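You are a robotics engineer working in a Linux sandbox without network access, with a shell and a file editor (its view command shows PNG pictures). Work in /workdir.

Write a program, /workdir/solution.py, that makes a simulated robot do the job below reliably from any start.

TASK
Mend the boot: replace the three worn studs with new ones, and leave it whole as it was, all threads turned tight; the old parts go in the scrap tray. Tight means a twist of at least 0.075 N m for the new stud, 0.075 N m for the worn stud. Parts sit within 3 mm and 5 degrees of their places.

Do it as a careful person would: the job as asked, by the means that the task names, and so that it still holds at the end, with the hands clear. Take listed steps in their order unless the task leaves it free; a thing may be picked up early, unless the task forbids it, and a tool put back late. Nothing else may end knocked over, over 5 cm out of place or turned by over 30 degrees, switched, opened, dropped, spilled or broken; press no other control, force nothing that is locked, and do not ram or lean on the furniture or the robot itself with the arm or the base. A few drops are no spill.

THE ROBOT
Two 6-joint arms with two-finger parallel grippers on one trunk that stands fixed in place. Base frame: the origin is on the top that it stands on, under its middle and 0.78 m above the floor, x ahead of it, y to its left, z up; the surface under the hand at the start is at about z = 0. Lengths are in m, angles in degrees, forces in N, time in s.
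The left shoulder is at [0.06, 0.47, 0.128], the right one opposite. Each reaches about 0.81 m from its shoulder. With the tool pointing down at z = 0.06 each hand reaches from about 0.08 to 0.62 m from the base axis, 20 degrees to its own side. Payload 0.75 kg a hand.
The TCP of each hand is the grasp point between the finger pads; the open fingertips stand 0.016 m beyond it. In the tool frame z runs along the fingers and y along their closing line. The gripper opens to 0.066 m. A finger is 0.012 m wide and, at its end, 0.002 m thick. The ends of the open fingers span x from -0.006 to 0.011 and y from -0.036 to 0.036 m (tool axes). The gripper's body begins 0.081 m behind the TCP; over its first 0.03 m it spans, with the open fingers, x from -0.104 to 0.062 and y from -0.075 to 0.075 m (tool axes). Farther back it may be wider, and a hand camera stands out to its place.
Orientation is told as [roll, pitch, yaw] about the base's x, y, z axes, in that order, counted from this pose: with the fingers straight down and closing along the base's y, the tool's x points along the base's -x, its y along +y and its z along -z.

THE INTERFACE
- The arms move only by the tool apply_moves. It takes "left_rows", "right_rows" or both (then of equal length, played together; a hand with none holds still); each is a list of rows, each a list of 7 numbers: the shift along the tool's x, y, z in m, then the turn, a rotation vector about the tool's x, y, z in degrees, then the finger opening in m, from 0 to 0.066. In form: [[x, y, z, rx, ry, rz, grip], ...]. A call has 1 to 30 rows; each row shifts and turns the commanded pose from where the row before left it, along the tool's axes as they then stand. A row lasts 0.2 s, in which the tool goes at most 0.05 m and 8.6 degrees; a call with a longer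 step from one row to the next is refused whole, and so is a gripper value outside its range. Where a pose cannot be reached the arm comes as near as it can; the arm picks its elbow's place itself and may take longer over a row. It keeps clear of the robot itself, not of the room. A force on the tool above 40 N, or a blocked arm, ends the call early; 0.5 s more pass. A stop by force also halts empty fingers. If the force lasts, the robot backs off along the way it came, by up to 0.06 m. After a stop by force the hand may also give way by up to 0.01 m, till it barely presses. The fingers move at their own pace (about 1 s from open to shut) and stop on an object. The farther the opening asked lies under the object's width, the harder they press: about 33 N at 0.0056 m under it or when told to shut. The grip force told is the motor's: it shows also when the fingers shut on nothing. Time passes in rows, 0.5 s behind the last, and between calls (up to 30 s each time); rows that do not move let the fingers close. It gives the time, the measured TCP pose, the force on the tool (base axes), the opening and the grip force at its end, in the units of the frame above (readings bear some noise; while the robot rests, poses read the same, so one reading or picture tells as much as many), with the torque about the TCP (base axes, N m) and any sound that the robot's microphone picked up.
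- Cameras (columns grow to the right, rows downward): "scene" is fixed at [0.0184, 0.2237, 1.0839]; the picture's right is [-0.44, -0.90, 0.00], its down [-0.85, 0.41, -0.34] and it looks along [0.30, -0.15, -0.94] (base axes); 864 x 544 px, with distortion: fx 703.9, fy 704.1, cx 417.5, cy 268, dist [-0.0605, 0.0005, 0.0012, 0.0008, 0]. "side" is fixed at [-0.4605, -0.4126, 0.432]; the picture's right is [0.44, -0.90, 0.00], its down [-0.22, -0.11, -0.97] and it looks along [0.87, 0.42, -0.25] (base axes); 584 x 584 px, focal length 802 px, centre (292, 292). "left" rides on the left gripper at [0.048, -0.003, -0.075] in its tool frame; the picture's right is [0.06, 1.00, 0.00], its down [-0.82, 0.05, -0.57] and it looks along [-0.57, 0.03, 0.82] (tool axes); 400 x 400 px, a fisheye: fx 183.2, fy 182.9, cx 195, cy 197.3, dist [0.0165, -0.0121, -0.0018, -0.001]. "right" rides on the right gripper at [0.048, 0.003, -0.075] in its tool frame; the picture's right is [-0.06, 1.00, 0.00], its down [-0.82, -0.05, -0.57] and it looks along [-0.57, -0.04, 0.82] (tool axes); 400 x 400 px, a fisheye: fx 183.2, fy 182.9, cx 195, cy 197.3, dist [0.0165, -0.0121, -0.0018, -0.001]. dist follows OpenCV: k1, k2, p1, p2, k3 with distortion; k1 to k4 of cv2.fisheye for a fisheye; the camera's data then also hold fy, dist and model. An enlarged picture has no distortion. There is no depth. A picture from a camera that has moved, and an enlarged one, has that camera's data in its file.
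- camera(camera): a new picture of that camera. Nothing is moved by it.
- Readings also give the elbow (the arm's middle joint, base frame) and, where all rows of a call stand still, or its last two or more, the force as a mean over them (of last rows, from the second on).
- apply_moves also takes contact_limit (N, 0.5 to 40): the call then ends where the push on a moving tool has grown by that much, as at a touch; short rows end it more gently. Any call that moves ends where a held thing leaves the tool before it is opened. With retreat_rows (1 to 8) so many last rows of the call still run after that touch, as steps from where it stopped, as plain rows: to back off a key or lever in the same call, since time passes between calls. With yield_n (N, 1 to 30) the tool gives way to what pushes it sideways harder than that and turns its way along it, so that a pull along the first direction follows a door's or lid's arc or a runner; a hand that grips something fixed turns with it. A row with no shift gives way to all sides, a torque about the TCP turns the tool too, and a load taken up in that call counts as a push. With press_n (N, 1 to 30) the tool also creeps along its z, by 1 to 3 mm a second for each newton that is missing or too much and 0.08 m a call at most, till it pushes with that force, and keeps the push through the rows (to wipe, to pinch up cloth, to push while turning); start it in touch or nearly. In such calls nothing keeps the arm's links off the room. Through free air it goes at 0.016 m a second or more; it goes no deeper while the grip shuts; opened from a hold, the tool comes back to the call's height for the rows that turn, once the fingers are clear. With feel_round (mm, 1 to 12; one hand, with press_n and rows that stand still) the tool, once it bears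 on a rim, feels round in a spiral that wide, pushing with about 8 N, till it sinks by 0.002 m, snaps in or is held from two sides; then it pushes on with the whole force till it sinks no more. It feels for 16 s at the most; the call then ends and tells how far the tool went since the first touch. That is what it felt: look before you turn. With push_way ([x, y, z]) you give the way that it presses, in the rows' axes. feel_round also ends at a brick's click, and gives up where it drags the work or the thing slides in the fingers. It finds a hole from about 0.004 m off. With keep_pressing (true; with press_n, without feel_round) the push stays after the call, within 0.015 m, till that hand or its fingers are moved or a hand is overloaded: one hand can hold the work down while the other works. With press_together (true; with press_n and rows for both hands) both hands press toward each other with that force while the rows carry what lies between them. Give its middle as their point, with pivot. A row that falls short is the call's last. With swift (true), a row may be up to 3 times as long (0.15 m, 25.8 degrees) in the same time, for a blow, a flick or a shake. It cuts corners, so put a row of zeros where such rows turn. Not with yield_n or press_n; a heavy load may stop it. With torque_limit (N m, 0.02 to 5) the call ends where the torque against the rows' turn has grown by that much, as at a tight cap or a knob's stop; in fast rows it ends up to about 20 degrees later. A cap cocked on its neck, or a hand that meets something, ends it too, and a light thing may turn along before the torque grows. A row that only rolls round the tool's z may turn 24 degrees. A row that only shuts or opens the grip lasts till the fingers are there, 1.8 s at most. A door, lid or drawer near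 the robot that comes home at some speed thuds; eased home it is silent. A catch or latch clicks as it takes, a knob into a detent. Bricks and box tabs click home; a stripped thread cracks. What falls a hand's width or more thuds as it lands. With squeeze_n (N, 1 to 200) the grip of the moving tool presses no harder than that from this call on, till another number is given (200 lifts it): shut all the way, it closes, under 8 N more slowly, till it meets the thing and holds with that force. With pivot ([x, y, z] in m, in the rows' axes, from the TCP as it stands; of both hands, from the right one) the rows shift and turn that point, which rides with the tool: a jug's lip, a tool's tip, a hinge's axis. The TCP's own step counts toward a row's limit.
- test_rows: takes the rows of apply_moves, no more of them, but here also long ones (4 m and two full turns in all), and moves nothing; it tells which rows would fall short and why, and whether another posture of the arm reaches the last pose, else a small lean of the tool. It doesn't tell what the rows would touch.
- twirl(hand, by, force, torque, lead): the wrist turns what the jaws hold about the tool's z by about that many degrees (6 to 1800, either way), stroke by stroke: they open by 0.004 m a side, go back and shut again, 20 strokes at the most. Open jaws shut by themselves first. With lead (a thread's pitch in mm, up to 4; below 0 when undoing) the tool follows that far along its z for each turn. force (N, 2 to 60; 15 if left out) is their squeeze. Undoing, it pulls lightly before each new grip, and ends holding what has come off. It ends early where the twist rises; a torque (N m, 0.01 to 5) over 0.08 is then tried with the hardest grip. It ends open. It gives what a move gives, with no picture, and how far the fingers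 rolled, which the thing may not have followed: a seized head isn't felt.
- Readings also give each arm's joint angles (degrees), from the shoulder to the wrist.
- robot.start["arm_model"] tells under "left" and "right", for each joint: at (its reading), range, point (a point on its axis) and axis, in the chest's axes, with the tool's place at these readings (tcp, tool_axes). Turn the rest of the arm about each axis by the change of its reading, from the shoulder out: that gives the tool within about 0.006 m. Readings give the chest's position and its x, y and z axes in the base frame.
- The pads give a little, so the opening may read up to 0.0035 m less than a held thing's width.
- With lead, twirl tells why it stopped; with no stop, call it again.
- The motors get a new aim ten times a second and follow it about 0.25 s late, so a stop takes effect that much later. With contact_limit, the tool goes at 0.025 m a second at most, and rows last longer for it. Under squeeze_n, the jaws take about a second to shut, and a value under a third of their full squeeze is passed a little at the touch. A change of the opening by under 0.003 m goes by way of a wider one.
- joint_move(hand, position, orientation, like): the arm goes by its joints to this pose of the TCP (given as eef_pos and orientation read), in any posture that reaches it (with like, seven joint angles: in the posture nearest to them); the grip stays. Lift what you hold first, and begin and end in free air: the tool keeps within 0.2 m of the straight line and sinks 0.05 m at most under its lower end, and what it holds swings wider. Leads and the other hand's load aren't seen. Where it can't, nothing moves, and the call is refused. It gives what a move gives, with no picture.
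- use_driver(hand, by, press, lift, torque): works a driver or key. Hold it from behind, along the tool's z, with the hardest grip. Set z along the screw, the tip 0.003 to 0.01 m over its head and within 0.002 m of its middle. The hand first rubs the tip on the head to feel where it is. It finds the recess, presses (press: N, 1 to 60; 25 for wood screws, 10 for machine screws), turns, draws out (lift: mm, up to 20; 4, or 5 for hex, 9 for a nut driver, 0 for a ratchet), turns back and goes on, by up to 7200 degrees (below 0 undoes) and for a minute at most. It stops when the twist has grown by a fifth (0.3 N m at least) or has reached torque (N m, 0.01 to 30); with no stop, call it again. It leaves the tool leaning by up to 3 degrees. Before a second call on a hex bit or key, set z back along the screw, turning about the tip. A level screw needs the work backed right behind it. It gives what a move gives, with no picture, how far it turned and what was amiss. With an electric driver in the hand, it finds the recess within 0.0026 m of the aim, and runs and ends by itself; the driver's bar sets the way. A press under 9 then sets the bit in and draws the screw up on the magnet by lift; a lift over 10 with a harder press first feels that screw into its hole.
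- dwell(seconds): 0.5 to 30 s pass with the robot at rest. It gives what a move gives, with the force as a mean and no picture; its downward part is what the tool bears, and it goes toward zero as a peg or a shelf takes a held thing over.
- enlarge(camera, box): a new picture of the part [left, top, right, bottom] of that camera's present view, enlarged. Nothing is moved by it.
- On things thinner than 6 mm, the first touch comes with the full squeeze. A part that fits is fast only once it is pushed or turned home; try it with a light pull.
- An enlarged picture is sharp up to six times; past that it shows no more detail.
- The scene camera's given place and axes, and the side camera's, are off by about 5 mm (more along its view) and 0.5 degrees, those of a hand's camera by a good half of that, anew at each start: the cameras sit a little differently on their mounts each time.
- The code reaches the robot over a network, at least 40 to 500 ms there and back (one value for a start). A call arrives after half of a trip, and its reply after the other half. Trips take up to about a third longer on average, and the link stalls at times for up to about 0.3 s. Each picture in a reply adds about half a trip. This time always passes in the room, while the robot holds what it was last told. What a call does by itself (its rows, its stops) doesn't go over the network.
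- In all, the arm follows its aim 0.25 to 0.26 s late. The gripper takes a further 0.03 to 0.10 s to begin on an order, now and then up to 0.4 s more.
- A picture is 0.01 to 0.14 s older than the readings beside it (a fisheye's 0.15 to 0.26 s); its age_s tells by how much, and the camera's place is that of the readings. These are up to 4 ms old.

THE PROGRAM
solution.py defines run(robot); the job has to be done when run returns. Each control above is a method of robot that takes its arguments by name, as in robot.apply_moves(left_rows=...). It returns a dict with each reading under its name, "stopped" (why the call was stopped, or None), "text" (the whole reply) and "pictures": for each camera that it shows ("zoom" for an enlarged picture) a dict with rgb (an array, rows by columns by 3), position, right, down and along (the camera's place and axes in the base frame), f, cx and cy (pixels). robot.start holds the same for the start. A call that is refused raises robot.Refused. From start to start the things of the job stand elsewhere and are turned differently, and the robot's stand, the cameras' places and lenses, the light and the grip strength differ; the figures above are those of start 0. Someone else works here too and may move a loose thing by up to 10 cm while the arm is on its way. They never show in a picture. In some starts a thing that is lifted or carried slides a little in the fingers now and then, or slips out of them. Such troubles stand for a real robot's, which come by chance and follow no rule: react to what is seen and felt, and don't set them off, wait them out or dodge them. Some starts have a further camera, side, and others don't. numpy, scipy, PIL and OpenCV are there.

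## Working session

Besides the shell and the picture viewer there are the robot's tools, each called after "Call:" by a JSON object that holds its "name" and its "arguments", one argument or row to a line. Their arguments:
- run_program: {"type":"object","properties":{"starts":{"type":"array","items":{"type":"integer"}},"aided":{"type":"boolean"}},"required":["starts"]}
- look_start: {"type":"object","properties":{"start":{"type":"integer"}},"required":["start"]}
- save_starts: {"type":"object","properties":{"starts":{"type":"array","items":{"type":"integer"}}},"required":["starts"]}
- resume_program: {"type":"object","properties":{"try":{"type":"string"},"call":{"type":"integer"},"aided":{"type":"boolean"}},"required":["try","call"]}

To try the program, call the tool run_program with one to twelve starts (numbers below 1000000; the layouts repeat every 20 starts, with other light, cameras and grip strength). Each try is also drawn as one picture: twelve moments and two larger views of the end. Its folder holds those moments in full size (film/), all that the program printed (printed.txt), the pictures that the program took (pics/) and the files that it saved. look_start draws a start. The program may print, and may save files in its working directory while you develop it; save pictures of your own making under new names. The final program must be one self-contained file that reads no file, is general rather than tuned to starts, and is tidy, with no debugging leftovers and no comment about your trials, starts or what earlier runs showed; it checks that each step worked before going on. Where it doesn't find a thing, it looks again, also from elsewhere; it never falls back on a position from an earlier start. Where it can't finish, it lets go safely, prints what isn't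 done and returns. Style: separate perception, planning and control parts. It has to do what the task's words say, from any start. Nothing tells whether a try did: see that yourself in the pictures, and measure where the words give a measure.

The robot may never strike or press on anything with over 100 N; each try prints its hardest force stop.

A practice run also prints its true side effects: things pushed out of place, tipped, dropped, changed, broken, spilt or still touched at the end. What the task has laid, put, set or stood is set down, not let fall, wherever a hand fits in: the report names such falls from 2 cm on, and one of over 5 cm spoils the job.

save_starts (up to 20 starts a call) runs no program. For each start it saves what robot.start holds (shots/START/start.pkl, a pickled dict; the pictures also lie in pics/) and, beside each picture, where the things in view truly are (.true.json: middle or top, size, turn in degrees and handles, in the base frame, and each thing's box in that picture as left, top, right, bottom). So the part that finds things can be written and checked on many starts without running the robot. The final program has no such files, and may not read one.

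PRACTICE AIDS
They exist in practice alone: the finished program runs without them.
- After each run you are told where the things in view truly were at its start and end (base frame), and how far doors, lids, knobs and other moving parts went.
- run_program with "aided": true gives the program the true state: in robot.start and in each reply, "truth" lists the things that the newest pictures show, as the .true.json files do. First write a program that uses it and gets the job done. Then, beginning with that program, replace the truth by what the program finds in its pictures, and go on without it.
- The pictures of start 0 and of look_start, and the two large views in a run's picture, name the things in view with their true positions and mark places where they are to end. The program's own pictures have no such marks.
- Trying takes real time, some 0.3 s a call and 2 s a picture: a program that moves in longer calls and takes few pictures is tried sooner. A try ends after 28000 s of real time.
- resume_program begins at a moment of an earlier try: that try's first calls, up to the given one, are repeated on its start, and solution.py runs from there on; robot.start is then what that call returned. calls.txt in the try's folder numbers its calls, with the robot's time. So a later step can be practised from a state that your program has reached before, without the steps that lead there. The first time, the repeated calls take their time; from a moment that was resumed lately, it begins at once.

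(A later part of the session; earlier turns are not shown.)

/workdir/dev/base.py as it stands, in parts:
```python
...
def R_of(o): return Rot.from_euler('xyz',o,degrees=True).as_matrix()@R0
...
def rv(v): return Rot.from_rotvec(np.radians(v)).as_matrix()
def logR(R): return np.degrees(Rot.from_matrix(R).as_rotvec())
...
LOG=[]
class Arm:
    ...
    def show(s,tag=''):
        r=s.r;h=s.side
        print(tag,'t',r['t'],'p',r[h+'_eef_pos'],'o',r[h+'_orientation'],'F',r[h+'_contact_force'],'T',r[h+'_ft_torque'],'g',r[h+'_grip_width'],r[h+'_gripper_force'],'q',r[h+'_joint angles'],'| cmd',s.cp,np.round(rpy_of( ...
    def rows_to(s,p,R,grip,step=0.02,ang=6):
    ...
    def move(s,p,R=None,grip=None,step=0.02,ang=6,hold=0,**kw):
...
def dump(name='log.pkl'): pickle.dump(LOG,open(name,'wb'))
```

View /workdir/pics/m.png

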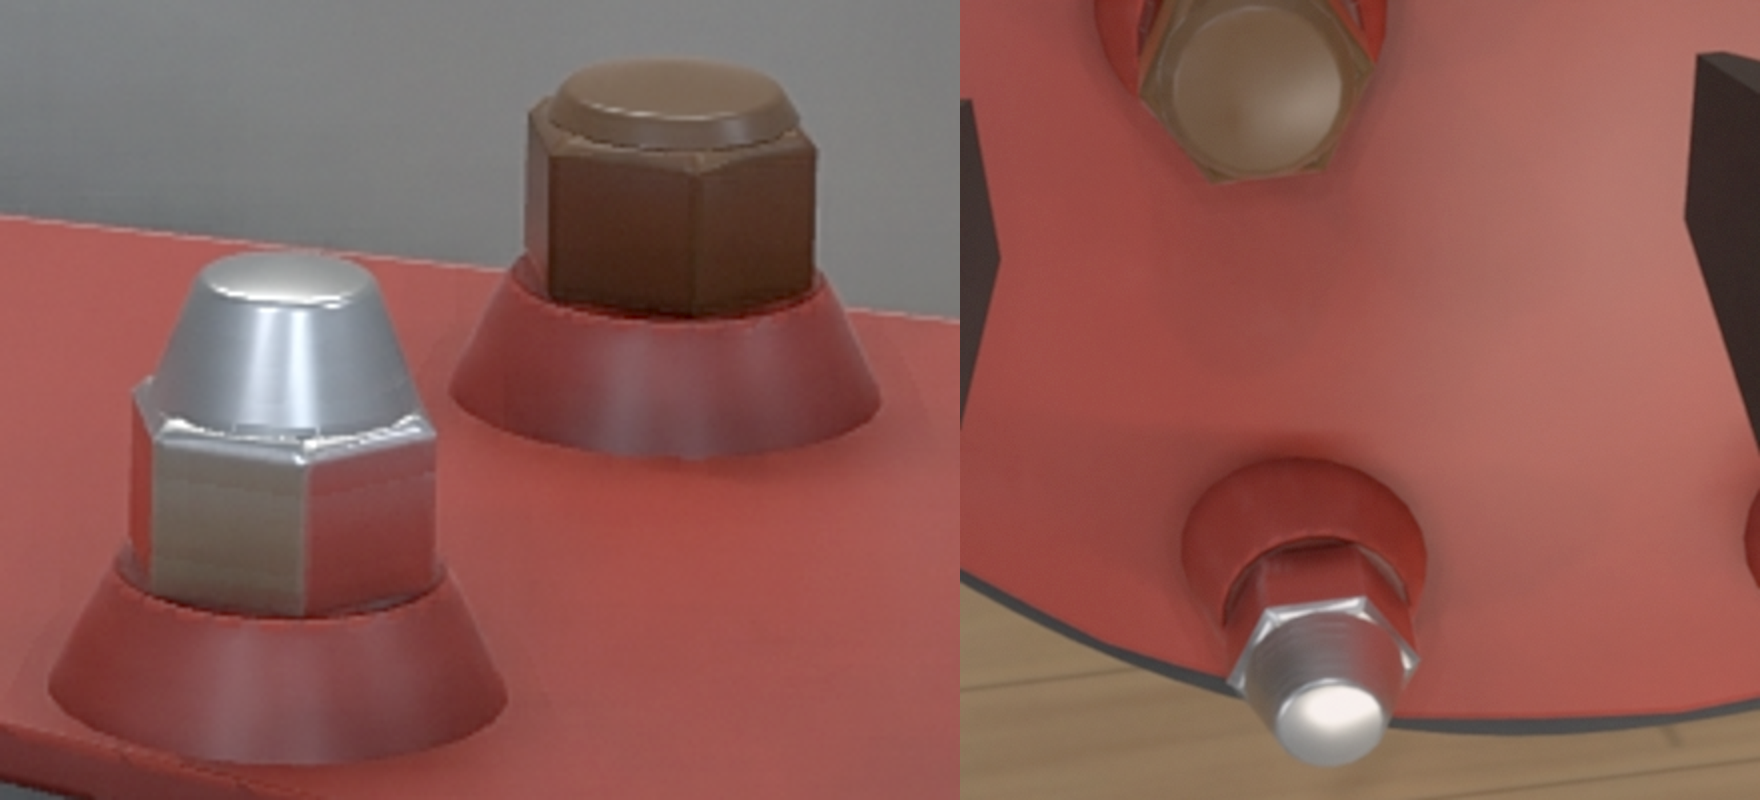

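```bash
cd /workdir; cat > dev/vis.py <<'EOF'
import cv2
from scipy.optimize import least_squares
from scipy.ndimage import map_coordinates
MM=1e-3
def cam_axes(pic):
    M=np.column_stack([pic['right'],pic['down'],pic['along']]).astype(float)
    u,_,vt=np.linalg.svd(M); return u@vt
def to_pixels(pic,d):
    d=np.asarray(d,float); fx=pic['f']; fy=pic.get('fy',fx); k=pic.get('dist')
    if pic.get('model')=='fisheye':
        r=np.hypot(d[...,0],d[...,1])+1e-12; t=np.arctan2(r,d[...,2]); t2=t*t
        s=t*(1+t2*(k[0]+t2*(k[1]+t2*(k[2]+t2*k[3]))))/r
        x,y=d[...,0]*s,d[...,1]*s
    else:
        z=np.maximum(d[...,2],1e-6); x,y=d[...,0]/z,d[...,1]/z
        if k is not None:
            r2=x*x+y*y; s=1+r2*(k[0]+r2*(k[1]+r2*k[4]))
            x,y=x*s+2*k[2]*x*y+k[3]*(r2+2*x*x),y*s+k[2]*(r2+2*y*y)+2*k[3]*x*y
    return np.stack([fx*x+pic['cx']+PIX0,fy*y+pic['cy']+PIX0],-1)
PIX0=-0.5
def to_rays(pic,px):
    px=np.asarray(px,float)
    q=np.stack([(px[...,0]-PIX0-pic['cx'])/pic['f'],(px[...,1]-PIX0-pic['cy'])/pic.get('fy',pic['f'])],-1)
    k=pic.get('dist')
    if pic.get('model')=='fisheye':
        r=np.linalg.norm(q,axis=-1)+1e-12; t=r.copy()
        for _ in range(8):
            t2=t*t; t=r/(1+t2*(k[0]+t2*(k[1]+t2*(k[2]+t2*k[3]))))
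        return np.concatenate([q*(np.sin(t)/r)[...,None],np.cos(t)[...,None]],-1)
    d=np.concatenate([q,np.ones_like(q[...,:1])],-1)
    if k is not None:
        for _ in range(8):
            d[...,:2]+=(px-to_pixels(pic,d))/pic['f']
    return d/np.linalg.norm(d,axis=-1,keepdims=True)
def unit(v): return v/np.linalg.norm(v,axis=-1,keepdims=True)
# geometry in mm, origin on the axis at the seat
HEX_R,HEX_H=9.6,9.6
CAP={'new':(7.8,5.3,7.8),'worn':(7.75,6.8,2.0)}
def ring(r,z,n,a0=0):
    a=a0+np.arange(n)*2*np.pi/n
    return np.stack([r*np.cos(a),r*np.sin(a),np.full(n,float(z))],1),np.stack([-np.sin(a),np.cos(a),0*a],1)
def seg(a,b,n):
    t=(np.arange(n)+.5)[:,None]/n
    return a+(b-a)*t,np.tile(unit(b-a),(n,1))
def frustum(r0,z0,r1,z1,n,a0):
    a=a0+(np.arange(n)+.5)*2*np.pi/n; c=np.cos(np.pi/n); k=(r0-r1)*c/(z1-z0)
    A=np.vstack([np.stack([np.cos(a),np.sin(a),np.full(n,k)],1),[[0,0,1],[0,0,-1]]])
    return A,np.r_[np.full(n,r0*c+k*z0),z1,-z0]
def cone_sides(r0,z0,r1,z1,eye,n):
    k=(r0-r1)/(z1-z0); c=(r0-k*(eye[2]-z0))/max(np.hypot(*eye[:2]),1e-9)
    if abs(c)>=.97: return []
    out=[]
    for a in np.arctan2(eye[1],eye[0])+np.arccos(c)*np.array([1,-1]):
        e=np.array([np.cos(a),np.sin(a),0])
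        out.append(seg(r0*e+[0,0,z0],r1*e+[0,0,z1],n))
    return out
def contour(kind,yaw,eye,boss=True):
    parts=[];bodies=[];lab=[]
    def add(p,l): parts.append(p); lab.extend([l]*len(p[0]))
    r0,r1,h=CAP[kind]
    top,_=ring(HEX_R,HEX_H,6,np.radians(yaw))
    for i in range(6):
        add(seg(top[i],top[(i+1)%6],8),0)
        add(seg(top[i],top[i]-[0,0,HEX_H],6),1)
        add(seg(top[i]-[0,0,HEX_H],top[(i+1)%6]-[0,0,HEX_H],6),5)
    add(ring(r1,HEX_H+h,32),2)
    for s in cone_sides(r0,HEX_H,r1,HEX_H+h,eye,max(2,int(h))): add(s,3)
    bodies=[frustum(HEX_R-.1,0,HEX_R-.1,HEX_H-.05,6,np.radians(yaw)),frustum(r0-.1,HEX_H-.1,r1-.1,HEX_H+h-.05,24,0)]
    if boss: add(ring(9.85,0,40),4)
    P=np.vstack([p for p,_ in parts]);T=np.vstack([t for _,t in parts]); vis=np.ones(len(P),bool)
    D=unit(eye-P)
    for A,b in bodies:
        den=D@A.T; t=(b-P@A.T)/np.where(abs(den)<1e-9,1e-9,den)
        lo=np.where(den<0,t,0).max(1).clip(0); hi=np.where(den>=0,t,1e9).min(1)
        vis&=lo>=hi
    return P[vis],T[vis],np.array(lab)[vis]
class Patch:
    def __init__(s,pic,C,Rc,P,half,scale):
        s.C=C; s.D=np.linalg.norm(P-C); z=(P-C)/s.D; x=unit(np.cross(Rc[:,1],z))
        s.V=np.column_stack([x,np.cross(z,x),z]); s.f=scale*s.D/MM; s.h=int(half*scale); s.scale=scale
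        g=np.arange(-s.h,s.h+1)/s.f; X,Y=np.meshgrid(g,g)
        px=to_pixels(pic,np.stack([X,Y,np.ones_like(X)],-1)@(Rc.T@s.V).T).astype(np.float32)
        s.img=cv2.remap(pic['rgb'],px[...,0],px[...,1],cv2.INTER_CUBIC,borderMode=cv2.BORDER_REPLICATE)
        H,W=pic['rgb'].shape[:2]
        s.valid=(px[...,0]>1)&(px[...,0]<W-2)&(px[...,1]>1)&(px[...,1]<H-2)
        s.native=np.linalg.norm(px[s.h,s.h+1]-px[s.h,s.h])*scale
        im=cv2.GaussianBlur(np.sqrt(s.img.astype(np.float32)+8),(0,0),max(.8,.5*scale/s.native))
        s.gx=cv2.Sobel(im,-1,1,0)/8*s.valid[...,None]; s.gy=cv2.Sobel(im,-1,0,1)/8*s.valid[...,None]
        s.J=np.stack([(s.gx*s.gx).sum(2),(s.gx*s.gy).sum(2),(s.gy*s.gy).sum(2)],-1)
        s.soft=np.percentile(np.sqrt(s.J[...,0]+s.J[...,2])[s.valid],75)+1e-3 if s.valid.any() else 1
    def px(s,P):
        d=(P-s.C)@s.V; return s.f*d[...,:2]/d[...,2:]+s.h
    def ray(s,uv): return s.V@unit(np.r_[(uv-s.h)/s.f,1])
    def strength(s,J,n):
        a=J[...,0]*n[...,0]**2+2*J[...,1]*n[...,0]*n[...,1]+J[...,2]*n[...,1]**2
        tot=J[...,0]+J[...,2]
        return (2*a-tot)/(np.sqrt(tot)+1e-6)/(np.sqrt(tot)+s.soft)
    def outline(s,P0,kind,yaw,boss):
        P,T,lab=contour(kind,yaw,(s.C-P0)/MM,boss)
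        u=s.px(P0+P*MM); t=s.px(P0+(P+.1*T)*MM)-u
        ok=np.linalg.norm(t,axis=1)>.025*s.scale
        t=unit(t[ok]); return u[ok],np.stack([-t[:,1],t[:,0]],1),lab[ok]
    def maps(s):
        if not hasattr(s,'E'):
            a=np.arange(12)*np.pi/12
            s.E=[s.strength(s.J,np.array([np.cos(x),np.sin(x)])).astype(np.float32) for x in a]
        return s.E
    def search(s,u,n,w):
        E=s.maps(); k=np.round(np.arctan2(n[:,1],n[:,0])/np.pi*12).astype(int)%12; acc=np.zeros((2*w+1,2*w+1),np.float32)
        for (x,y),kk in zip(np.round(u).astype(int),k):
            if min(x,y)>=w and max(x,y)+w<=2*s.h: acc+=E[kk][y-w:y+w+1,x-w:x+w+1]
        return acc/len(u)
    def sample(s,u,n):
        J=np.stack([map_coordinates(s.J[...,i],[u[...,1],u[...,0]],order=1) for i in range(3)],-1)
        return s.strength(J,n),J
    def edges(s,u,n,reach):
        o=np.linspace(-reach,reach,int(4*reach)*2+1)
        e,J=s.sample(u[:,None]+o[None,:,None]*n[:,None],n[:,None])
        m=np.sqrt(J[...,0]+J[...,2])*np.clip(e,0,1)
        pk=(m[:,1:-1]>m[:,:-2])&(m[:,1:-1]>=m[:,2:])
        sc=np.where(pk,e[:,1:-1]*np.exp(-.5*(o[1:-1]/reach)**2),0); i=sc.argmax(1)+1; r=np.arange(len(u))
        a,b,c=m[r,i-1],m[r,i],m[r,i+1]
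        return o[i]+(o[1]-o[0])*np.clip(.5*(a-c)/np.minimum(a-2*b+c,-1e-9),-1,1),sc.max(1).clip(0)
def locate(pic,C,Rc,P0,kind,yaws,window,boss=True,dbg=None):
    ref=P0+[0,0,(HEX_H+CAP[kind][2]/2)*MM]
    d=Rc.T@(ref-C); e=unit(np.cross(d,[0,1,0]))*MM
    native=np.linalg.norm(to_pixels(pic,d+e)-to_pixels(pic,d))
    scale=float(np.clip(native*1.5,2.5,6))
    pa=Patch(pic,C,Rc,ref,22+window,scale); w=int(window*scale); best=(-9,)
    for yaw in yaws:
        u,n,_=pa.outline(P0,kind,yaw,boss); acc=pa.search(u,n,w); iy,ix=np.unravel_index(acc.argmax(),acc.shape)
        if acc[iy,ix]>best[0]: best=(acc[iy,ix],yaw,np.array([ix-w,iy-w],float))
    _,yaw,sh=best; size=0.
    for it in range(5):
        Pn=C+pa.ray(pa.h+sh)*pa.D/(1+size)+(P0-ref)
        u,n,lab=pa.outline(Pn,kind,yaw,boss)
        off,wt=pa.edges(u,n,max(.9,.9/native)*scale if it<2 else max(.6,.7/native)*scale)
        P,T,_=contour(kind,yaw,(C-Pn)/MM,boss)
        t=pa.px(Pn+(P+.1*T)*MM)-pa.px(Pn+P*MM); P=P[np.linalg.norm(t,axis=1)>.025*scale]
        du=(pa.px(Pn+(P@rv([0,0,1]).T)*MM)-u)
        A=np.column_stack([n,((u-pa.h-sh)*n).sum(1),(du*n).sum(1)]); x=np.zeros(4); s0=max(.2,.25/native)*scale
        for _ in range(4):
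            W=wt/(1+((off-A@x)/s0)**2)
            x=np.linalg.solve(A.T@(A*W[:,None])+np.diag([.01,.01,(s0/.01)**2,(s0/8)**2]),A.T@(W*off)-[0,0,(s0/.01)**2*size,0])
        sh=sh+x[:2]; size+=x[2]; yaw+=x[3]
    e,_=pa.sample(u,n)
    if dbg is not None:
        k=400/pa.img.shape[0]; im=cv2.resize(pa.img,None,fx=k,fy=k,interpolation=cv2.INTER_CUBIC)
        for q in u: cv2.circle(im,tuple(np.round(((q+.5)*k-.5)*16).astype(int)),14,(0,255,0),-1,cv2.LINE_AA,4)
        cv2.putText(im,'%s %.2f y%.0f s%.3f'%(kind,e.mean(),yaw,size),(2,16),0,.55,(255,255,0)); dbg.append(cv2.resize(im,(400,400)))
    return dict(ray=Rc.T@pa.ray(pa.h+sh),ref=ref-P0,score=float(e.mean()),yaw=yaw,size=size,native=native,off=off,wt=wt,lab=lab,n=n,u=u-pa.h-sh,scale=scale)
def sheet(dbg,name,cols=6,sz=300):
    from PIL import Image
    W=Image.new('RGB',(cols*sz,((len(dbg)+cols-1)//cols)*sz))
    for i,im in enumerate(dbg): W.paste(Image.fromarray(im).resize((sz,sz),Image.LANCZOS),((i%cols)*sz,(i//cols)*sz))
    W.save(name)
def pnp(C,Rc,pts,rays,sig,sC=.02,sR=5):
    def f(x):
        R=rv(x[3:])@Rc; d=unit((pts-(C+x[:3]*MM))@R)
        return np.r_[((d-rays)/sig[:,None]).ravel(),x[:3]*MM/sC,x[3:]/sR]
    s=least_squares(f,np.zeros(6),loss='soft_l1'); x=s.x
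    return C+x[:3]*MM,rv(x[3:])@Rc,np.linalg.norm(s.fun[:-6].reshape(-1,3),axis=1)
EOF
cat > dev/t1.py <<'EOF'
exec(open('dev/base.py').read()); exec(open('dev/vis.py').read())
L=pickle.load(open('runs/003_start0/log.pkl','rb'))
W=[('new',(0.405,0.035,.141)),('new',(0.35,-.091,.141)),('new',(.412,-.151,.141)),('worn',(.36,.035,.141)),('worn',(.414,-.091,.141)),('worn',(.352,-.151,.141)),('new',(.255,-.004,.026)),('new',(.255,.043,.026)),('new',(.255,.09,.026))]
dbg=[]
for l in [L[0],L[2]]:
    pic=l['pic']; C=pic['position'];Rc=cam_axes(pic)
    for win in (22,6,3):
        obs=[]
        for k,p in W:
            o=locate(pic,C,Rc,np.array(p),k,[0],win,p[2]>.1,dbg if win==3 else None); obs.append(o)
        ok=[i for i,o in enumerate(obs) if o['score']>.3]
        C,Rc,res=pnp(C,Rc,np.array([W[i][1]+obs[i]['ref'] for i in ok]),np.array([obs[i]['ray'] for i in ok]),np.full(len(ok),.4/183))
        print(np.round([o['score'] for o in obs],2),np.round(res,1),(C-pic['position'])*1e3,logR(Rc@cam_axes(pic).T))
dC=C-pic['position'];dR=Rc@cam_axes(pic).T
for l in L[3:9]:
    pic=l['pic']; o=locate(pic,pic['position']+dC,dR@cam_axes(pic),np.array(W[5][1]),'worn',[0],12,True,dbg)
sheet(dbg,'pics/m.png')
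EOF
time python3 dev/t1.py
```

```text
[0.25 0.35 0.42 0.33 0.26 0.42 0.47 0.46 0.13] [ 2.8 10.1 32.4  1.5 12.4  0.5] [ 5.5549 39.1661 19.8395] [-8.4042  5.073  -1.3261]
[0.12 0.33 0.35 0.03 0.1  0.37 0.3  0.4  0.13] [0.6 0.3 1.1 9.5 1.9] [18.7497 42.0458 13.5247] [-9.0078  8.3656 -2.7011]
[0.09 0.27 0.36 0.07 0.12 0.39 0.08 0.37 0.09] [0. 0. 0.] [16.4415 42.3643 15.6093] [-8.8942  7.9429 -2.6621]
[0.16 0.31 0.42 0.28 0.17 0.34 0.46 0.42 0.12] [ 2.   4.1  3.8 13.   2. ] [ 4.5518 26.3611 17.736 ] [-7.7823  5.7972 -2.7522]
[0.11 0.28 0.28 0.15 0.19 0.32 0.4  0.33 0.12] [ 0.1 10.8  3.4] [ 4.4453 14.2023  3.3912] [-3.9795  4.0442  0.1363]
[0.07 0.24 0.35 0.04 0.06 0.39 0.12 0.35 0.06] [0.2 0.2 0.1] [10.9396 19.4774 10.7207] [-5.8365  6.7968 -1.9627]
real	0m10.606s
user	0m7.573s
sys	0m0.655s
```

View /workdir/pics/m.png

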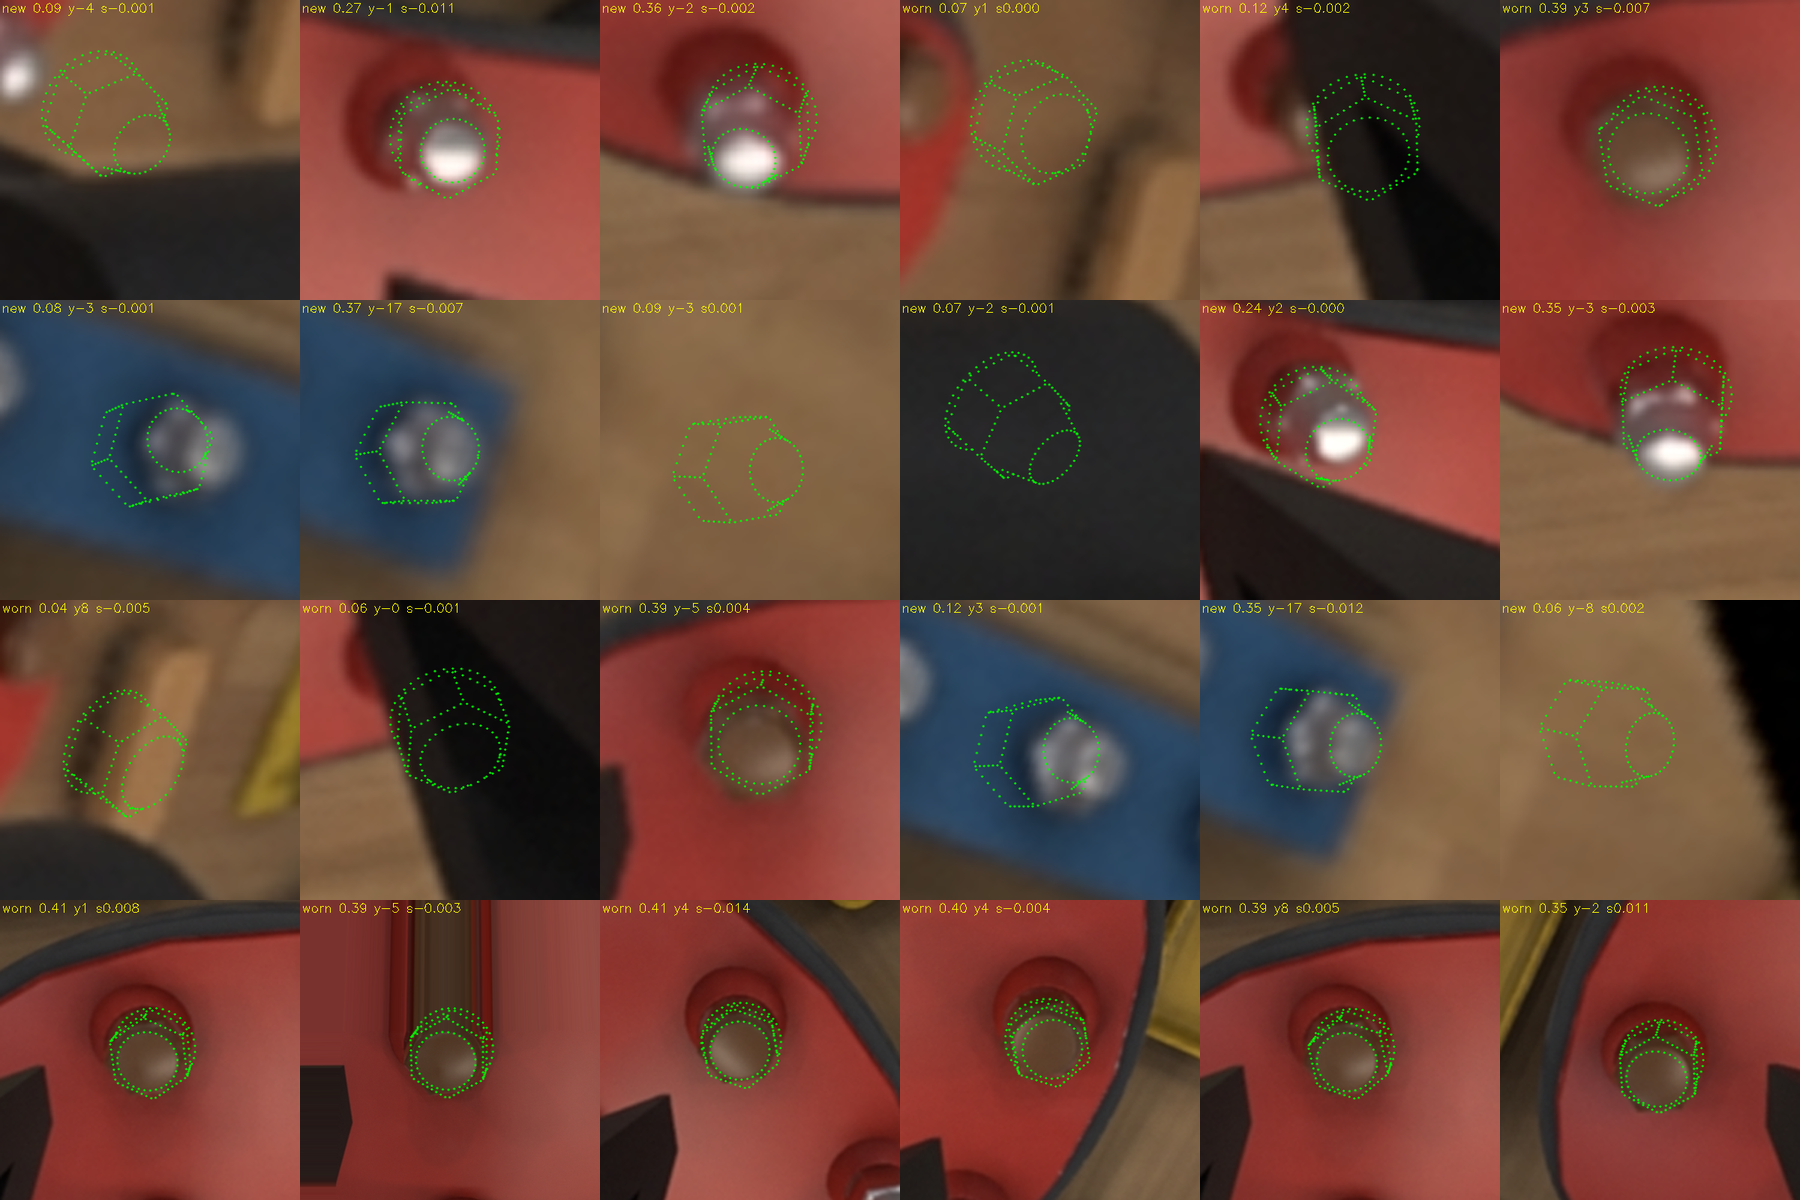

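```bash
cd /workdir; cat > dev/t1.py <<'EOF'
exec(open('dev/base.py').read()); exec(open('dev/vis.py').read())
L=pickle.load(open('runs/003_start0/log.pkl','rb'))
W=[('new',(0.405,0.035,.141)),('new',(0.35,-.091,.141)),('new',(.412,-.151,.141)),('worn',(.36,.035,.141)),('worn',(.414,-.091,.141)),('worn',(.352,-.151,.141)),('new',(.255,-.004,.026)),('new',(.255,.043,.026)),('new',(.255,.09,.026))]
dbg=[]
pic=L[0]['pic']
px=np.array([(351,189),(267,148),(211,208),(355,155),(205,152),(292,74),(318,77),(340,82)])/1.1
ids=[0,1,2,3,5,6,7,8]
C,Rc,res=pnp(pic['position'],cam_axes(pic),np.array([np.add(W[i][1],[0,0,.016 if W[i][0]=='new' else .012]) for i in ids]),to_rays(pic,px),np.full(8,1/183))
dC=C-pic['position'];dR=Rc@cam_axes(pic).T; print(res,dC,logR(dR))
for l in [L[0],L[2]]:
    pic=l['pic']; C=pic['position']+dC;Rc=dR@cam_axes(pic)
    for win in (5,3):
        obs=[]
        for k,p in W:
            o=locate(pic,C,Rc,np.array(p),k,[30],win,p[2]>.1,dbg if win==3 else None); obs.append(o)
        ok=[i for i,o in enumerate(obs) if o['score']>.25]
        C,Rc,res=pnp(C,Rc,np.array([W[i][1]+obs[i]['ref'] for i in ok]),np.array([obs[i]['ray'] for i in ok]),np.full(len(ok),.4/183))
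        print(np.round([o['score'] for o in obs],2),np.round(res,1),(C-pic['position'])*1e3,logR(Rc@cam_axes(pic).T))
dC=C-pic['position'];dR=Rc@cam_axes(pic).T
for l in L[3:9]:
    pic=l['pic']; o=locate(pic,pic['position']+dC,dR@cam_axes(pic),np.array(W[5][1]),'worn',[0,20,40],8,True,dbg)
sheet(dbg,'pics/m.png')
EOF
time python3 dev/t1.py
```

```text
[0.1073 0.8886 0.296  0.6559 0.7878 0.7478 0.3585 0.4964] [ 0.0022 -0.0098  0.0082] [ 5.6452  3.3131 -0.2389]
[0.23 0.38 0.37 0.37 0.16 0.42 0.42 0.4  0.38] [0.5 1.  0.9 1.5 0.3 0.1 0.6] [ 1.298  -6.2992  7.5795] [ 4.7517  3.4478 -0.8003]
[0.21 0.38 0.37 0.36 0.07 0.44 0.43 0.4  0.39] [0.7 0.4 0.7 0.7 0.4 0.2 0.4] [ 1.2334 -6.6662  7.3358] [ 4.8139  3.4859 -0.8667]
[0.1  0.32 0.36 0.36 0.17 0.41 0.41 0.42 0.38] [0.8 0.5 0.3 0.9 0.6 0.1 0.6] [ 2.0826 -5.4933  6.4067] [ 4.9956  3.6483 -1.8079]
[0.05 0.32 0.37 0.35 0.09 0.44 0.42 0.42 0.38] [0.9 0.3 0.1 0.9 0.7 0.1 0.6] [ 2.1767 -5.1798  6.5186] [ 4.9168  3.7253 -1.8778]
real	0m6.531s
user	0m5.986s
sys	0m0.212s
```

View /workdir/pics/m.png

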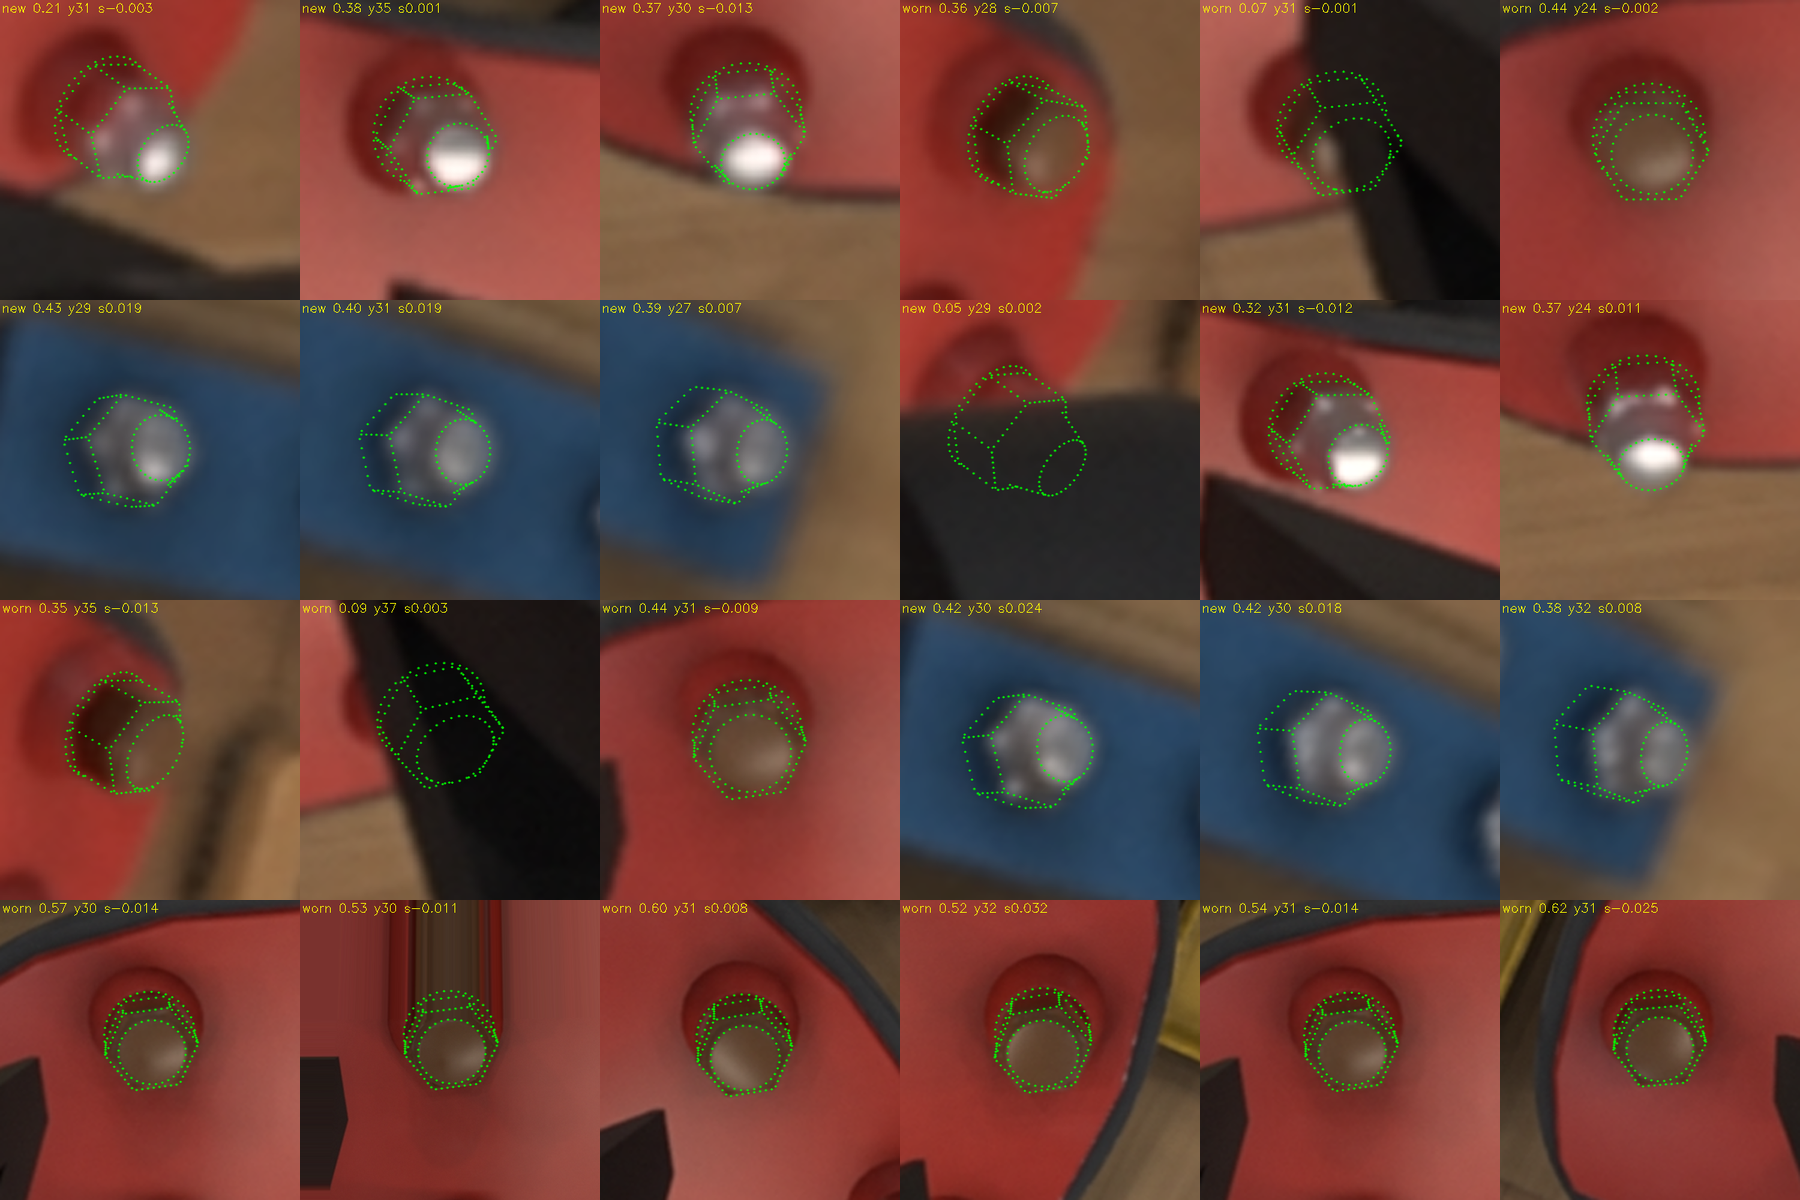

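```bash
cd /workdir; cat > dev/look.py <<'EOF'
def skew(v): return np.array([[0,-v[2],v[1]],[v[2],0,-v[0]],[-v[1],v[0],0]])
def in_view(pic,C,Rc,P,m=8):
    d=Rc.T@(P-C); u=to_pixels(pic,d); H,W=pic['rgb'].shape[:2]
    return d[2]>.3*np.linalg.norm(d) and m<u[0]<W-m and m<u[1]<H-m
def coarse(pic,C,Rc,W,sC=.008,sR=4):
    cands=[]
    for i,w in enumerate(W):
        if w['kind'] not in CAP: continue
        P0=w['p']; ref=P0+[0,0,(HEX_H+CAP[w['kind']][2]/2)*MM]
        if not in_view(pic,C,Rc,ref,0): continue
        win=2.5*np.hypot(sC,np.linalg.norm(ref-C)*np.radians(sR))/MM
        pa=Patch(pic,C,Rc,ref,18+win,1.5); n_=int(win*1.5)
        u,n,_=pa.outline(P0,w['kind'],w['yaw'],w['boss']); acc=pa.search(u,n,n_)
        pk=(acc>=cv2.dilate(acc,np.ones((13,13))))&(acc>.15); ys,xs=np.nonzero(pk)
        for j in np.argsort(-acc[ys,xs])[:5]:
            z=pa.V[:,2]; r=pa.ray(pa.h+np.array([xs[j]-n_,ys[j]-n_],float))
            B=pa.V[:,:2].T
            cands.append((i,acc[ys[j],xs[j]],B@r,np.hstack([-B/pa.D*sC,B@skew(z)*np.radians(sR)]),.0015/pa.D,ref,Rc.T@r))
    ids=np.array([c[0] for c in cands]); sc=np.array([c[1] for c in cands]); Y=np.array([c[2] for c in cands]); Jm=np.array([c[3] for c in cands]); sg=np.array([c[4] for c in cands])
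    def solve(sel):
        A=(Jm[sel]/sg[sel,None,None]).reshape(-1,6); return np.linalg.solve(A.T@A+np.eye(6),A.T@(Y[sel]/sg[sel,None]).ravel())
    def inl(x,tol):
        e=np.linalg.norm(Y-Jm@x,axis=1)/sg; v=sc*np.exp(-.5*(e/tol)**2)
        sel=[np.flatnonzero(ids==i)[v[ids==i].argmax()] for i in set(ids)]
        return [s for s in sel if e[s]<2*tol],v[sel].sum()
    best=(-1,None)
    for a in range(len(cands)):
        for b in range(a):
            if ids[a]==ids[b]: continue
            sel,_=inl(solve([a,b]),2.5)
            if len(sel)<3: continue
            x=solve(sel); sel,v=inl(x,1.5); v-=.02*x@x
            if v>best[0]: best=(v,sel)
    sel=best[1]
    C,Rc,res=pnp(C,Rc,np.array([cands[s][5] for s in sel]),np.array([cands[s][6] for s in sel]),sg[sel],sC,sR)
    return C,Rc,best[0]
def world_from_truth(r):
    W=[]
    for t in r['truth']:
        if 'stud' in t['name']:
            k=t['name'].split()[0]; hi=t['centre'][2]>.1
            W.append(dict(kind=k,p=np.array([*t['centre'][:2],.141 if hi else .026]),yaw=30.,boss=hi))
    return sorted(W,key=lambda w:(not w['boss'],w['p'][1],w['p'][0]))
def zoom_box(pic,C,Rc,P,half=.022):
    d=Rc.T@(P-C); u=to_pixels(pic,d); h=max(33,pic['f']*half/np.linalg.norm(d)); H,Wd=pic['rgb'].shape[:2]
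    u=np.clip(u,h,[Wd-h,H-h]); return [u[0]-h,u[1]-h,u[0]+h,u[1]+h]
def look(a,W,nz=0,wide=True,tag='',target=None):
    pic=a.pic(tag=tag); a.full=pic; C0,R0_=pic['position'],cam_axes(pic)
    dC,dR=getattr(a,'corr',(np.zeros(3),np.eye(3)))
    C,Rc=C0+dC,dR@R0_
    if wide: C,Rc,v=coarse(pic,C,Rc,W,*((.008,4) if not hasattr(a,'corr') else (.005,1.5)))
    obs={i:locate(pic,C,Rc,w['p'],w['kind'],[w['yaw']],3,w['boss']) for i,w in enumerate(W) if w['kind'] in CAP and in_view(pic,C,Rc,w['p'])}
    obs={i:o for i,o in obs.items() if o['score']>.25}
    for o in obs.values(): o['sig']=.5/183
    def fit():
        return pnp(C,Rc,np.array([W[i]['p']+o['ref'] for i,o in obs.items()]),np.array([o['ray'] for o in obs.values()]),np.array([o['sig'] for o in obs.values()]))
    C,Rc,res=fit(); LOG[-1]['pose']=(C,Rc); LOG[-1]['W']=[dict(w) for w in W]
    chosen=[target] if target in obs else []
    while len(chosen)<min(nz,len(obs)):
        chosen.append(max([i for i in obs if i not in chosen],key=lambda i:obs[i]['score']*min([np.linalg.norm(obs[i]['ray']-obs[j]['ray']) for j in chosen]+[1])))
    for i in chosen[:nz]:
        w=W[i]; z=a.pic(zoom_box(pic,C,Rc,w['p']+[0,0,.008]),tag='z'); LOG[-1]['id']=i; LOG[-1]['pose']=(C,Rc); LOG[-1]['W']=[dict(w) for w in W]
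        o=locate(z,C,Rc,w['p'],w['kind'],[w['yaw']],3,w['boss']); o['sig']=.08/183
        if o['score']>.25: obs[i]=o
    C,Rc,res=fit()
    a.corr=(C-C0,Rc@R0_.T); a.cam=(C,Rc); a.obs=obs
    say('  look',tag,'dC',np.round((C-C0)*1e3,1),'dR',np.round(logR(Rc@R0_.T),2),'n',len(obs),'res',np.round(res,1))
    return C,Rc
OUT=[]
def say(*a): OUT.append(' '.join(str(x) for x in a)); open('out.txt','w').write('\n'.join(OUT)+'\n')
EOF
sed -i 's/        print(tag,/        say(tag,/' dev/base.py
cat > dev/e2.py <<'EOF'
def run(robot):
    W=world_from_truth(robot.start); say(W); t0=time.time()
    L=Arm(robot,'left'); R=Arm(robot,'right')
    L.move((0.3,0.42,0.32),R_of([0,0,0]),step=.04)
    def visit(a,p,o,nz=5):
        a.move(p,R_of(o),0.066,ang=8,hold=3); a.show(a.side); look(a,W,nz)
    visit(R,(0.34,-0.06,0.27),[0,0,0])
    visit(R,(0.352,-0.051,0.21),[0,0,0])
    visit(R,(0.352,-0.051,0.21),[0,0,60])
    visit(R,(0.352,-0.051,0.21),[0,0,0])
    R.move((0.352,-0.051,0.19)); visit(R,(0.352,-0.051,0.21),[0,0,0])
    R.move((0.352,-0.03,0.21)); visit(R,(0.352,-0.051,0.21),[0,0,0])
    R.move((0.352,-0.07,0.21)); visit(R,(0.352,-0.051,0.21),[0,0,0])
    visit(R,(0.352,-0.051,0.21),[0,0,-40])
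    visit(R,(0.352,-0.051,0.21),[8,-8,0])
    visit(R,(0.25,0.03,0.22),[0,0,0])
    visit(R,(0.30,-0.12,0.30),[0,0,30])
    R.move((0.3,-0.35,0.32),R_of([0,0,0]),step=.04)
    visit(L,(0.33,0.135,0.27),[0,0,0])
    visit(L,(0.36,0.135,0.21),[0,0,0])
    visit(L,(0.36,0.135,0.21),[0,0,-60])
    visit(L,(0.39,0.04,0.21),[-8,-6,0])
    visit(L,(0.25,0.15,0.21),[0,0,0])
    visit(L,(0.24,0.15,0.10),[0,0,180-360*0],0) if False else None
    dump(); print(time.time()-t0)
EOF
cat dev/base.py dev/vis.py dev/look.py dev/e2.py > solution.py
```

```text
(no output)
```

Call:
{"name": "run_program", "arguments": {
  "starts": [1],
  "aided": true
}}

```text
start 1: the program ran to its end; ended at 99 s after 114 calls; force stops 0; side effects: none; picture: runs/004_start1/film.png
truly, at the start (base frame, m): new stud middle [0.405, 0.135, 0.148], turned 180.0 degrees; new stud middle [0.255, 0.19, 0.032], turned 180.0 degrees; new stud middle [0.255, 0.143, 0.032], turned 180.0 degrees; new stud middle [0.35, 0.009, 0.148], turned 180.0 degrees; new stud middle [0.412, -0.051, 0.148], turned 180.0 degrees; new stud middle [0.255, 0.096, 0.032], turned 180.0 degrees; worn stud middle [0.36, 0.135, 0.145], turned 180.0 degrees; worn stud middle [0.414, 0.009, 0.145], turned 180.0 degrees; worn stud middle [0.352, -0.051, 0.145], turned 180.0 degrees; scrap tray top [0.268, -0.09, 0.016], turned 180.0 degrees; black football boot middle [0.383, 0.029, 0.078], turned 180.0 degrees; scrap tray middle [0.268, -0.09, 0.023], turned 180.0 degrees; iron last middle [0.33, 0.03, 0.051], turned 180.0 degrees; sponge middle [0.29, 0.4, 0.016]; spray bottle trigger middle [0.616, 0.362, 0.225], turned to -0.0 degrees (shut 0.0, open 20.0); loafer middle [0.36, -0.32, 0.042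], turned 0.0 degrees
truly, at the end (base frame, m): new stud middle [0.405, 0.135, 0.148], turned 180.0 degrees; new stud middle [0.255, 0.19, 0.032], turned 180.0 degrees; new stud middle [0.255, 0.143, 0.032], turned 180.0 degrees; new stud middle [0.35, 0.009, 0.148], turned 180.0 degrees; new stud middle [0.412, -0.051, 0.148], turned 180.0 degrees; new stud middle [0.255, 0.096, 0.032], turned 180.0 degrees; worn stud middle [0.36, 0.135, 0.145], turned 180.0 degrees; worn stud middle [0.414, 0.009, 0.145], turned 180.0 degrees; worn stud middle [0.352, -0.051, 0.145], turned 180.0 degrees; scrap tray top [0.268, -0.09, 0.016], turned 180.0 degrees; black football boot middle [0.383, 0.029, 0.078], turned 180.0 degrees; iron last middle [0.33, 0.03, 0.051], turned 180.0 degrees; loafer middle [0.36, -0.32, 0.042], turned 0.0 degrees; scrap tray middle [0.268, -0.09, 0.023], turned 180.0 degrees; loafer middle [0.36, -0.44, 0.042], turned 0.0 degrees; sponge middle [0.29, 0.4, 0.016]
truly, parts that move: spray bottle trigger turns from 0 (shut) to 20 (open) degrees: -0 at the start, -0 to -0 on the way, -0 at the end
338.0017855167389
```

```bash
cd /workdir; tail -n +2 $(ls -d runs/*|tail -1)/out.txt | sed -E 's/ F \[.*q / q /; s/\| cmd.*//'
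```

```text
right t 4.4 p [0.3381, -0.0621, 0.2723] o [0.0, 0.0, -0.2] q [55.7, 37.4, 0.0, 24.5, 0.0, 118.2, 55.9] 
  look  dC [-6.4  6.5  7.5] dR [ 3.18  0.11 -4.11] n 7 res [0.3 0.2 0.5 0.3 0.2 0.1 0.6]
right t 9.7 p [0.3514, -0.048, 0.2029] o [-0.8, 0.5, -0.2] q [55.4, 35.6, 0.0, 41.8, 0.0, 103.6, 55.5] 
  look  dC [-6.4  8.1  8.9] dR [ 2.91  0.22 -4.68] n 8 res [0.7 1.6 1.  1.6 0.2 0.8 0.2 1.1]
right t 15.7 p [0.3517, -0.0492, 0.2033] o [0.1, 1.0, 60.0] q [55.2, 35.5, 0.0, 41.9, 0.1, 103.6, -4.8] 
  look  dC [-10.5   1.9   5.1] dR [ 3.44 -0.06 -4.39] n 4 res [0.9 3.2 1.1 0.2]
right t 21.4 p [0.352, -0.0495, 0.2034] o [-0.7, 0.6, 0.2] q [55.2, 35.4, 0.0, 42.1, 0.1, 103.5, 54.9] 
  look  dC [-6.3  7.4  8.2] dR [ 3.1   0.06 -4.56] n 7 res [0.8 0.1 2.2 0.6 0.1 0.7 1.2]
right t 26.9 p [0.3512, -0.0508, 0.2079] o [-0.2, 0.2, 0.0] q [55.2, 34.4, 0.0, 42.9, 0.1, 102.9, 55.1] 
  look  dC [-6.6  7.2  8.4] dR [ 3.18  0.09 -4.5 ] n 9 res [0.1 0.4 0.3 0.5 0.4 1.4 0.1 0.5 1.2]
right t 33.1 p [0.352, -0.0486, 0.2002] o [-0.8, 0.7, -0.2] q [55.2, 35.6, 0.0, 42.4, 0.1, 103.1, 55.4] 
  look  dC [-6.7  7.2  8.4] dR [ 3.16  0.02 -4.53] n 8 res [1.  1.3 0.1 0.8 0.6 0.4 0.5 0.9]
right t 38.9 p [0.3513, -0.0524, 0.2122] o [0.2, 0.0, 0.0] q [55.1, 33.8, 0.0, 43.2, 0.2, 102.8, 55.0] 
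  look  dC [-6.5  7.6  8.1] dR [ 3.17  0.1  -4.51] n 8 res [0.4 0.6 0.  0.7 0.4 0.4 0.6 1.3]
right t 44.6 p [0.3525, -0.0505, 0.2102] o [0.1, 0.1, -40.0] q [55.1, 34.6, 0.0, 42.2, 0.2, 103.1, 95.0] 
  look  dC [-3.   6.8  9.1] dR [ 3.31  0.01 -4.4 ] n 6 res [1.4 2.1 1.2 3.6 2.  0.6]
right t 50.3 p [0.353, -0.0503, 0.2016] o [7.3, -7.4, -0.2] q [55.8, 24.2, 0.0, 61.8, -2.0, 83.8, 55.6] 
  look  dC [-8.   6.8  9.4] dR [ 3.79  0.58 -4.55] n 8 res [0.6 0.8 1.1 2.2 1.7 0.8 0.4 1. ]
right t 55.8 p [0.2591, 0.0254, 0.2202] o [0.8, -0.9, 0.2] q [68.3, 47.6, 0.0, 15.9, -0.5, 115.4, 67.8] 
  look  dC [-30.7   2.2   1.7] dR [ 5.88 -5.36 -3.31] n 6 res [1.3 6.4 2.1 1.8 1.5 1. ]
right t 62.5 p [0.3079, -0.1252, 0.2927] o [-0.1, -0.4, 29.7] q [54.4, 15.6, 0.0, 56.7, -0.2, 107.4, 24.6] 
  look  dC [-12.    4.3   6.8] dR [ 3.39 -0.37 -4.2 ] n 3 res [0.  0.2 0.1]
left t 71.4 p [0.3296, 0.1367, 0.2715] o [-0.2, 0.0, -0.3] q [50.9, 15.2, 0.0, 61.4, 0.2, 103.2, 50.6] 
  look  dC [-7.2  1.7  3.7] dR [-1.19  0.49 -2.5 ] n 7 res [0.5 1.1 0.7 2.9 0.3 0.8 0.4]
left t 77.3 p [0.3581, 0.1338, 0.2161] o [-0.4, -0.2, -0.1] q [48.4, 17.8, 0.0, 68.2, 0.2, 93.5, 48.2] 
  look  dC [-6.6  1.3  3.4] dR [-1.2   0.58 -2.24] n 7 res [1.1 2.2 1.1 2.  0.3 0.2 1. ]
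left t 83.4 p [0.359, 0.1354, 0.2133] o [0.0, -0.1, -59.9] q [48.2, 17.9, 0.0, 68.6, 0.0, 93.4, -11.7] 
  look  dC [-1.8  6.1  1.5] dR [-1.44  1.   -2.39] n 9 res [4.2 1.1 1.3 1.3 1.  3.5 0.7 0.5 2.6]
left t 89.3 p [0.3892, 0.041, 0.2113] o [-7.9, -6.1, -0.2] q [52.5, 32.7, 0.0, 45.8, 0.2, 91.6, 51.8] 
  look  dC [-6.6  2.5  2.4] dR [-0.92  0.35 -2.45] n 8 res [0.  0.1 0.6 1.6 0.9 3.9 0.5 1. ]
left t 96.0 p [0.2523, 0.148, 0.2078] o [0.5, 0.1, 0.0] q [59.2, 3.4, 0.0, 89.7, -0.1, 87.4, 59.2] 
  look  dC [-8.3  0.3  3.1] dR [-0.95  0.52 -2.  ] n 6 res [0.1 0.5 1.6 0.9 2.7 2.2]
```

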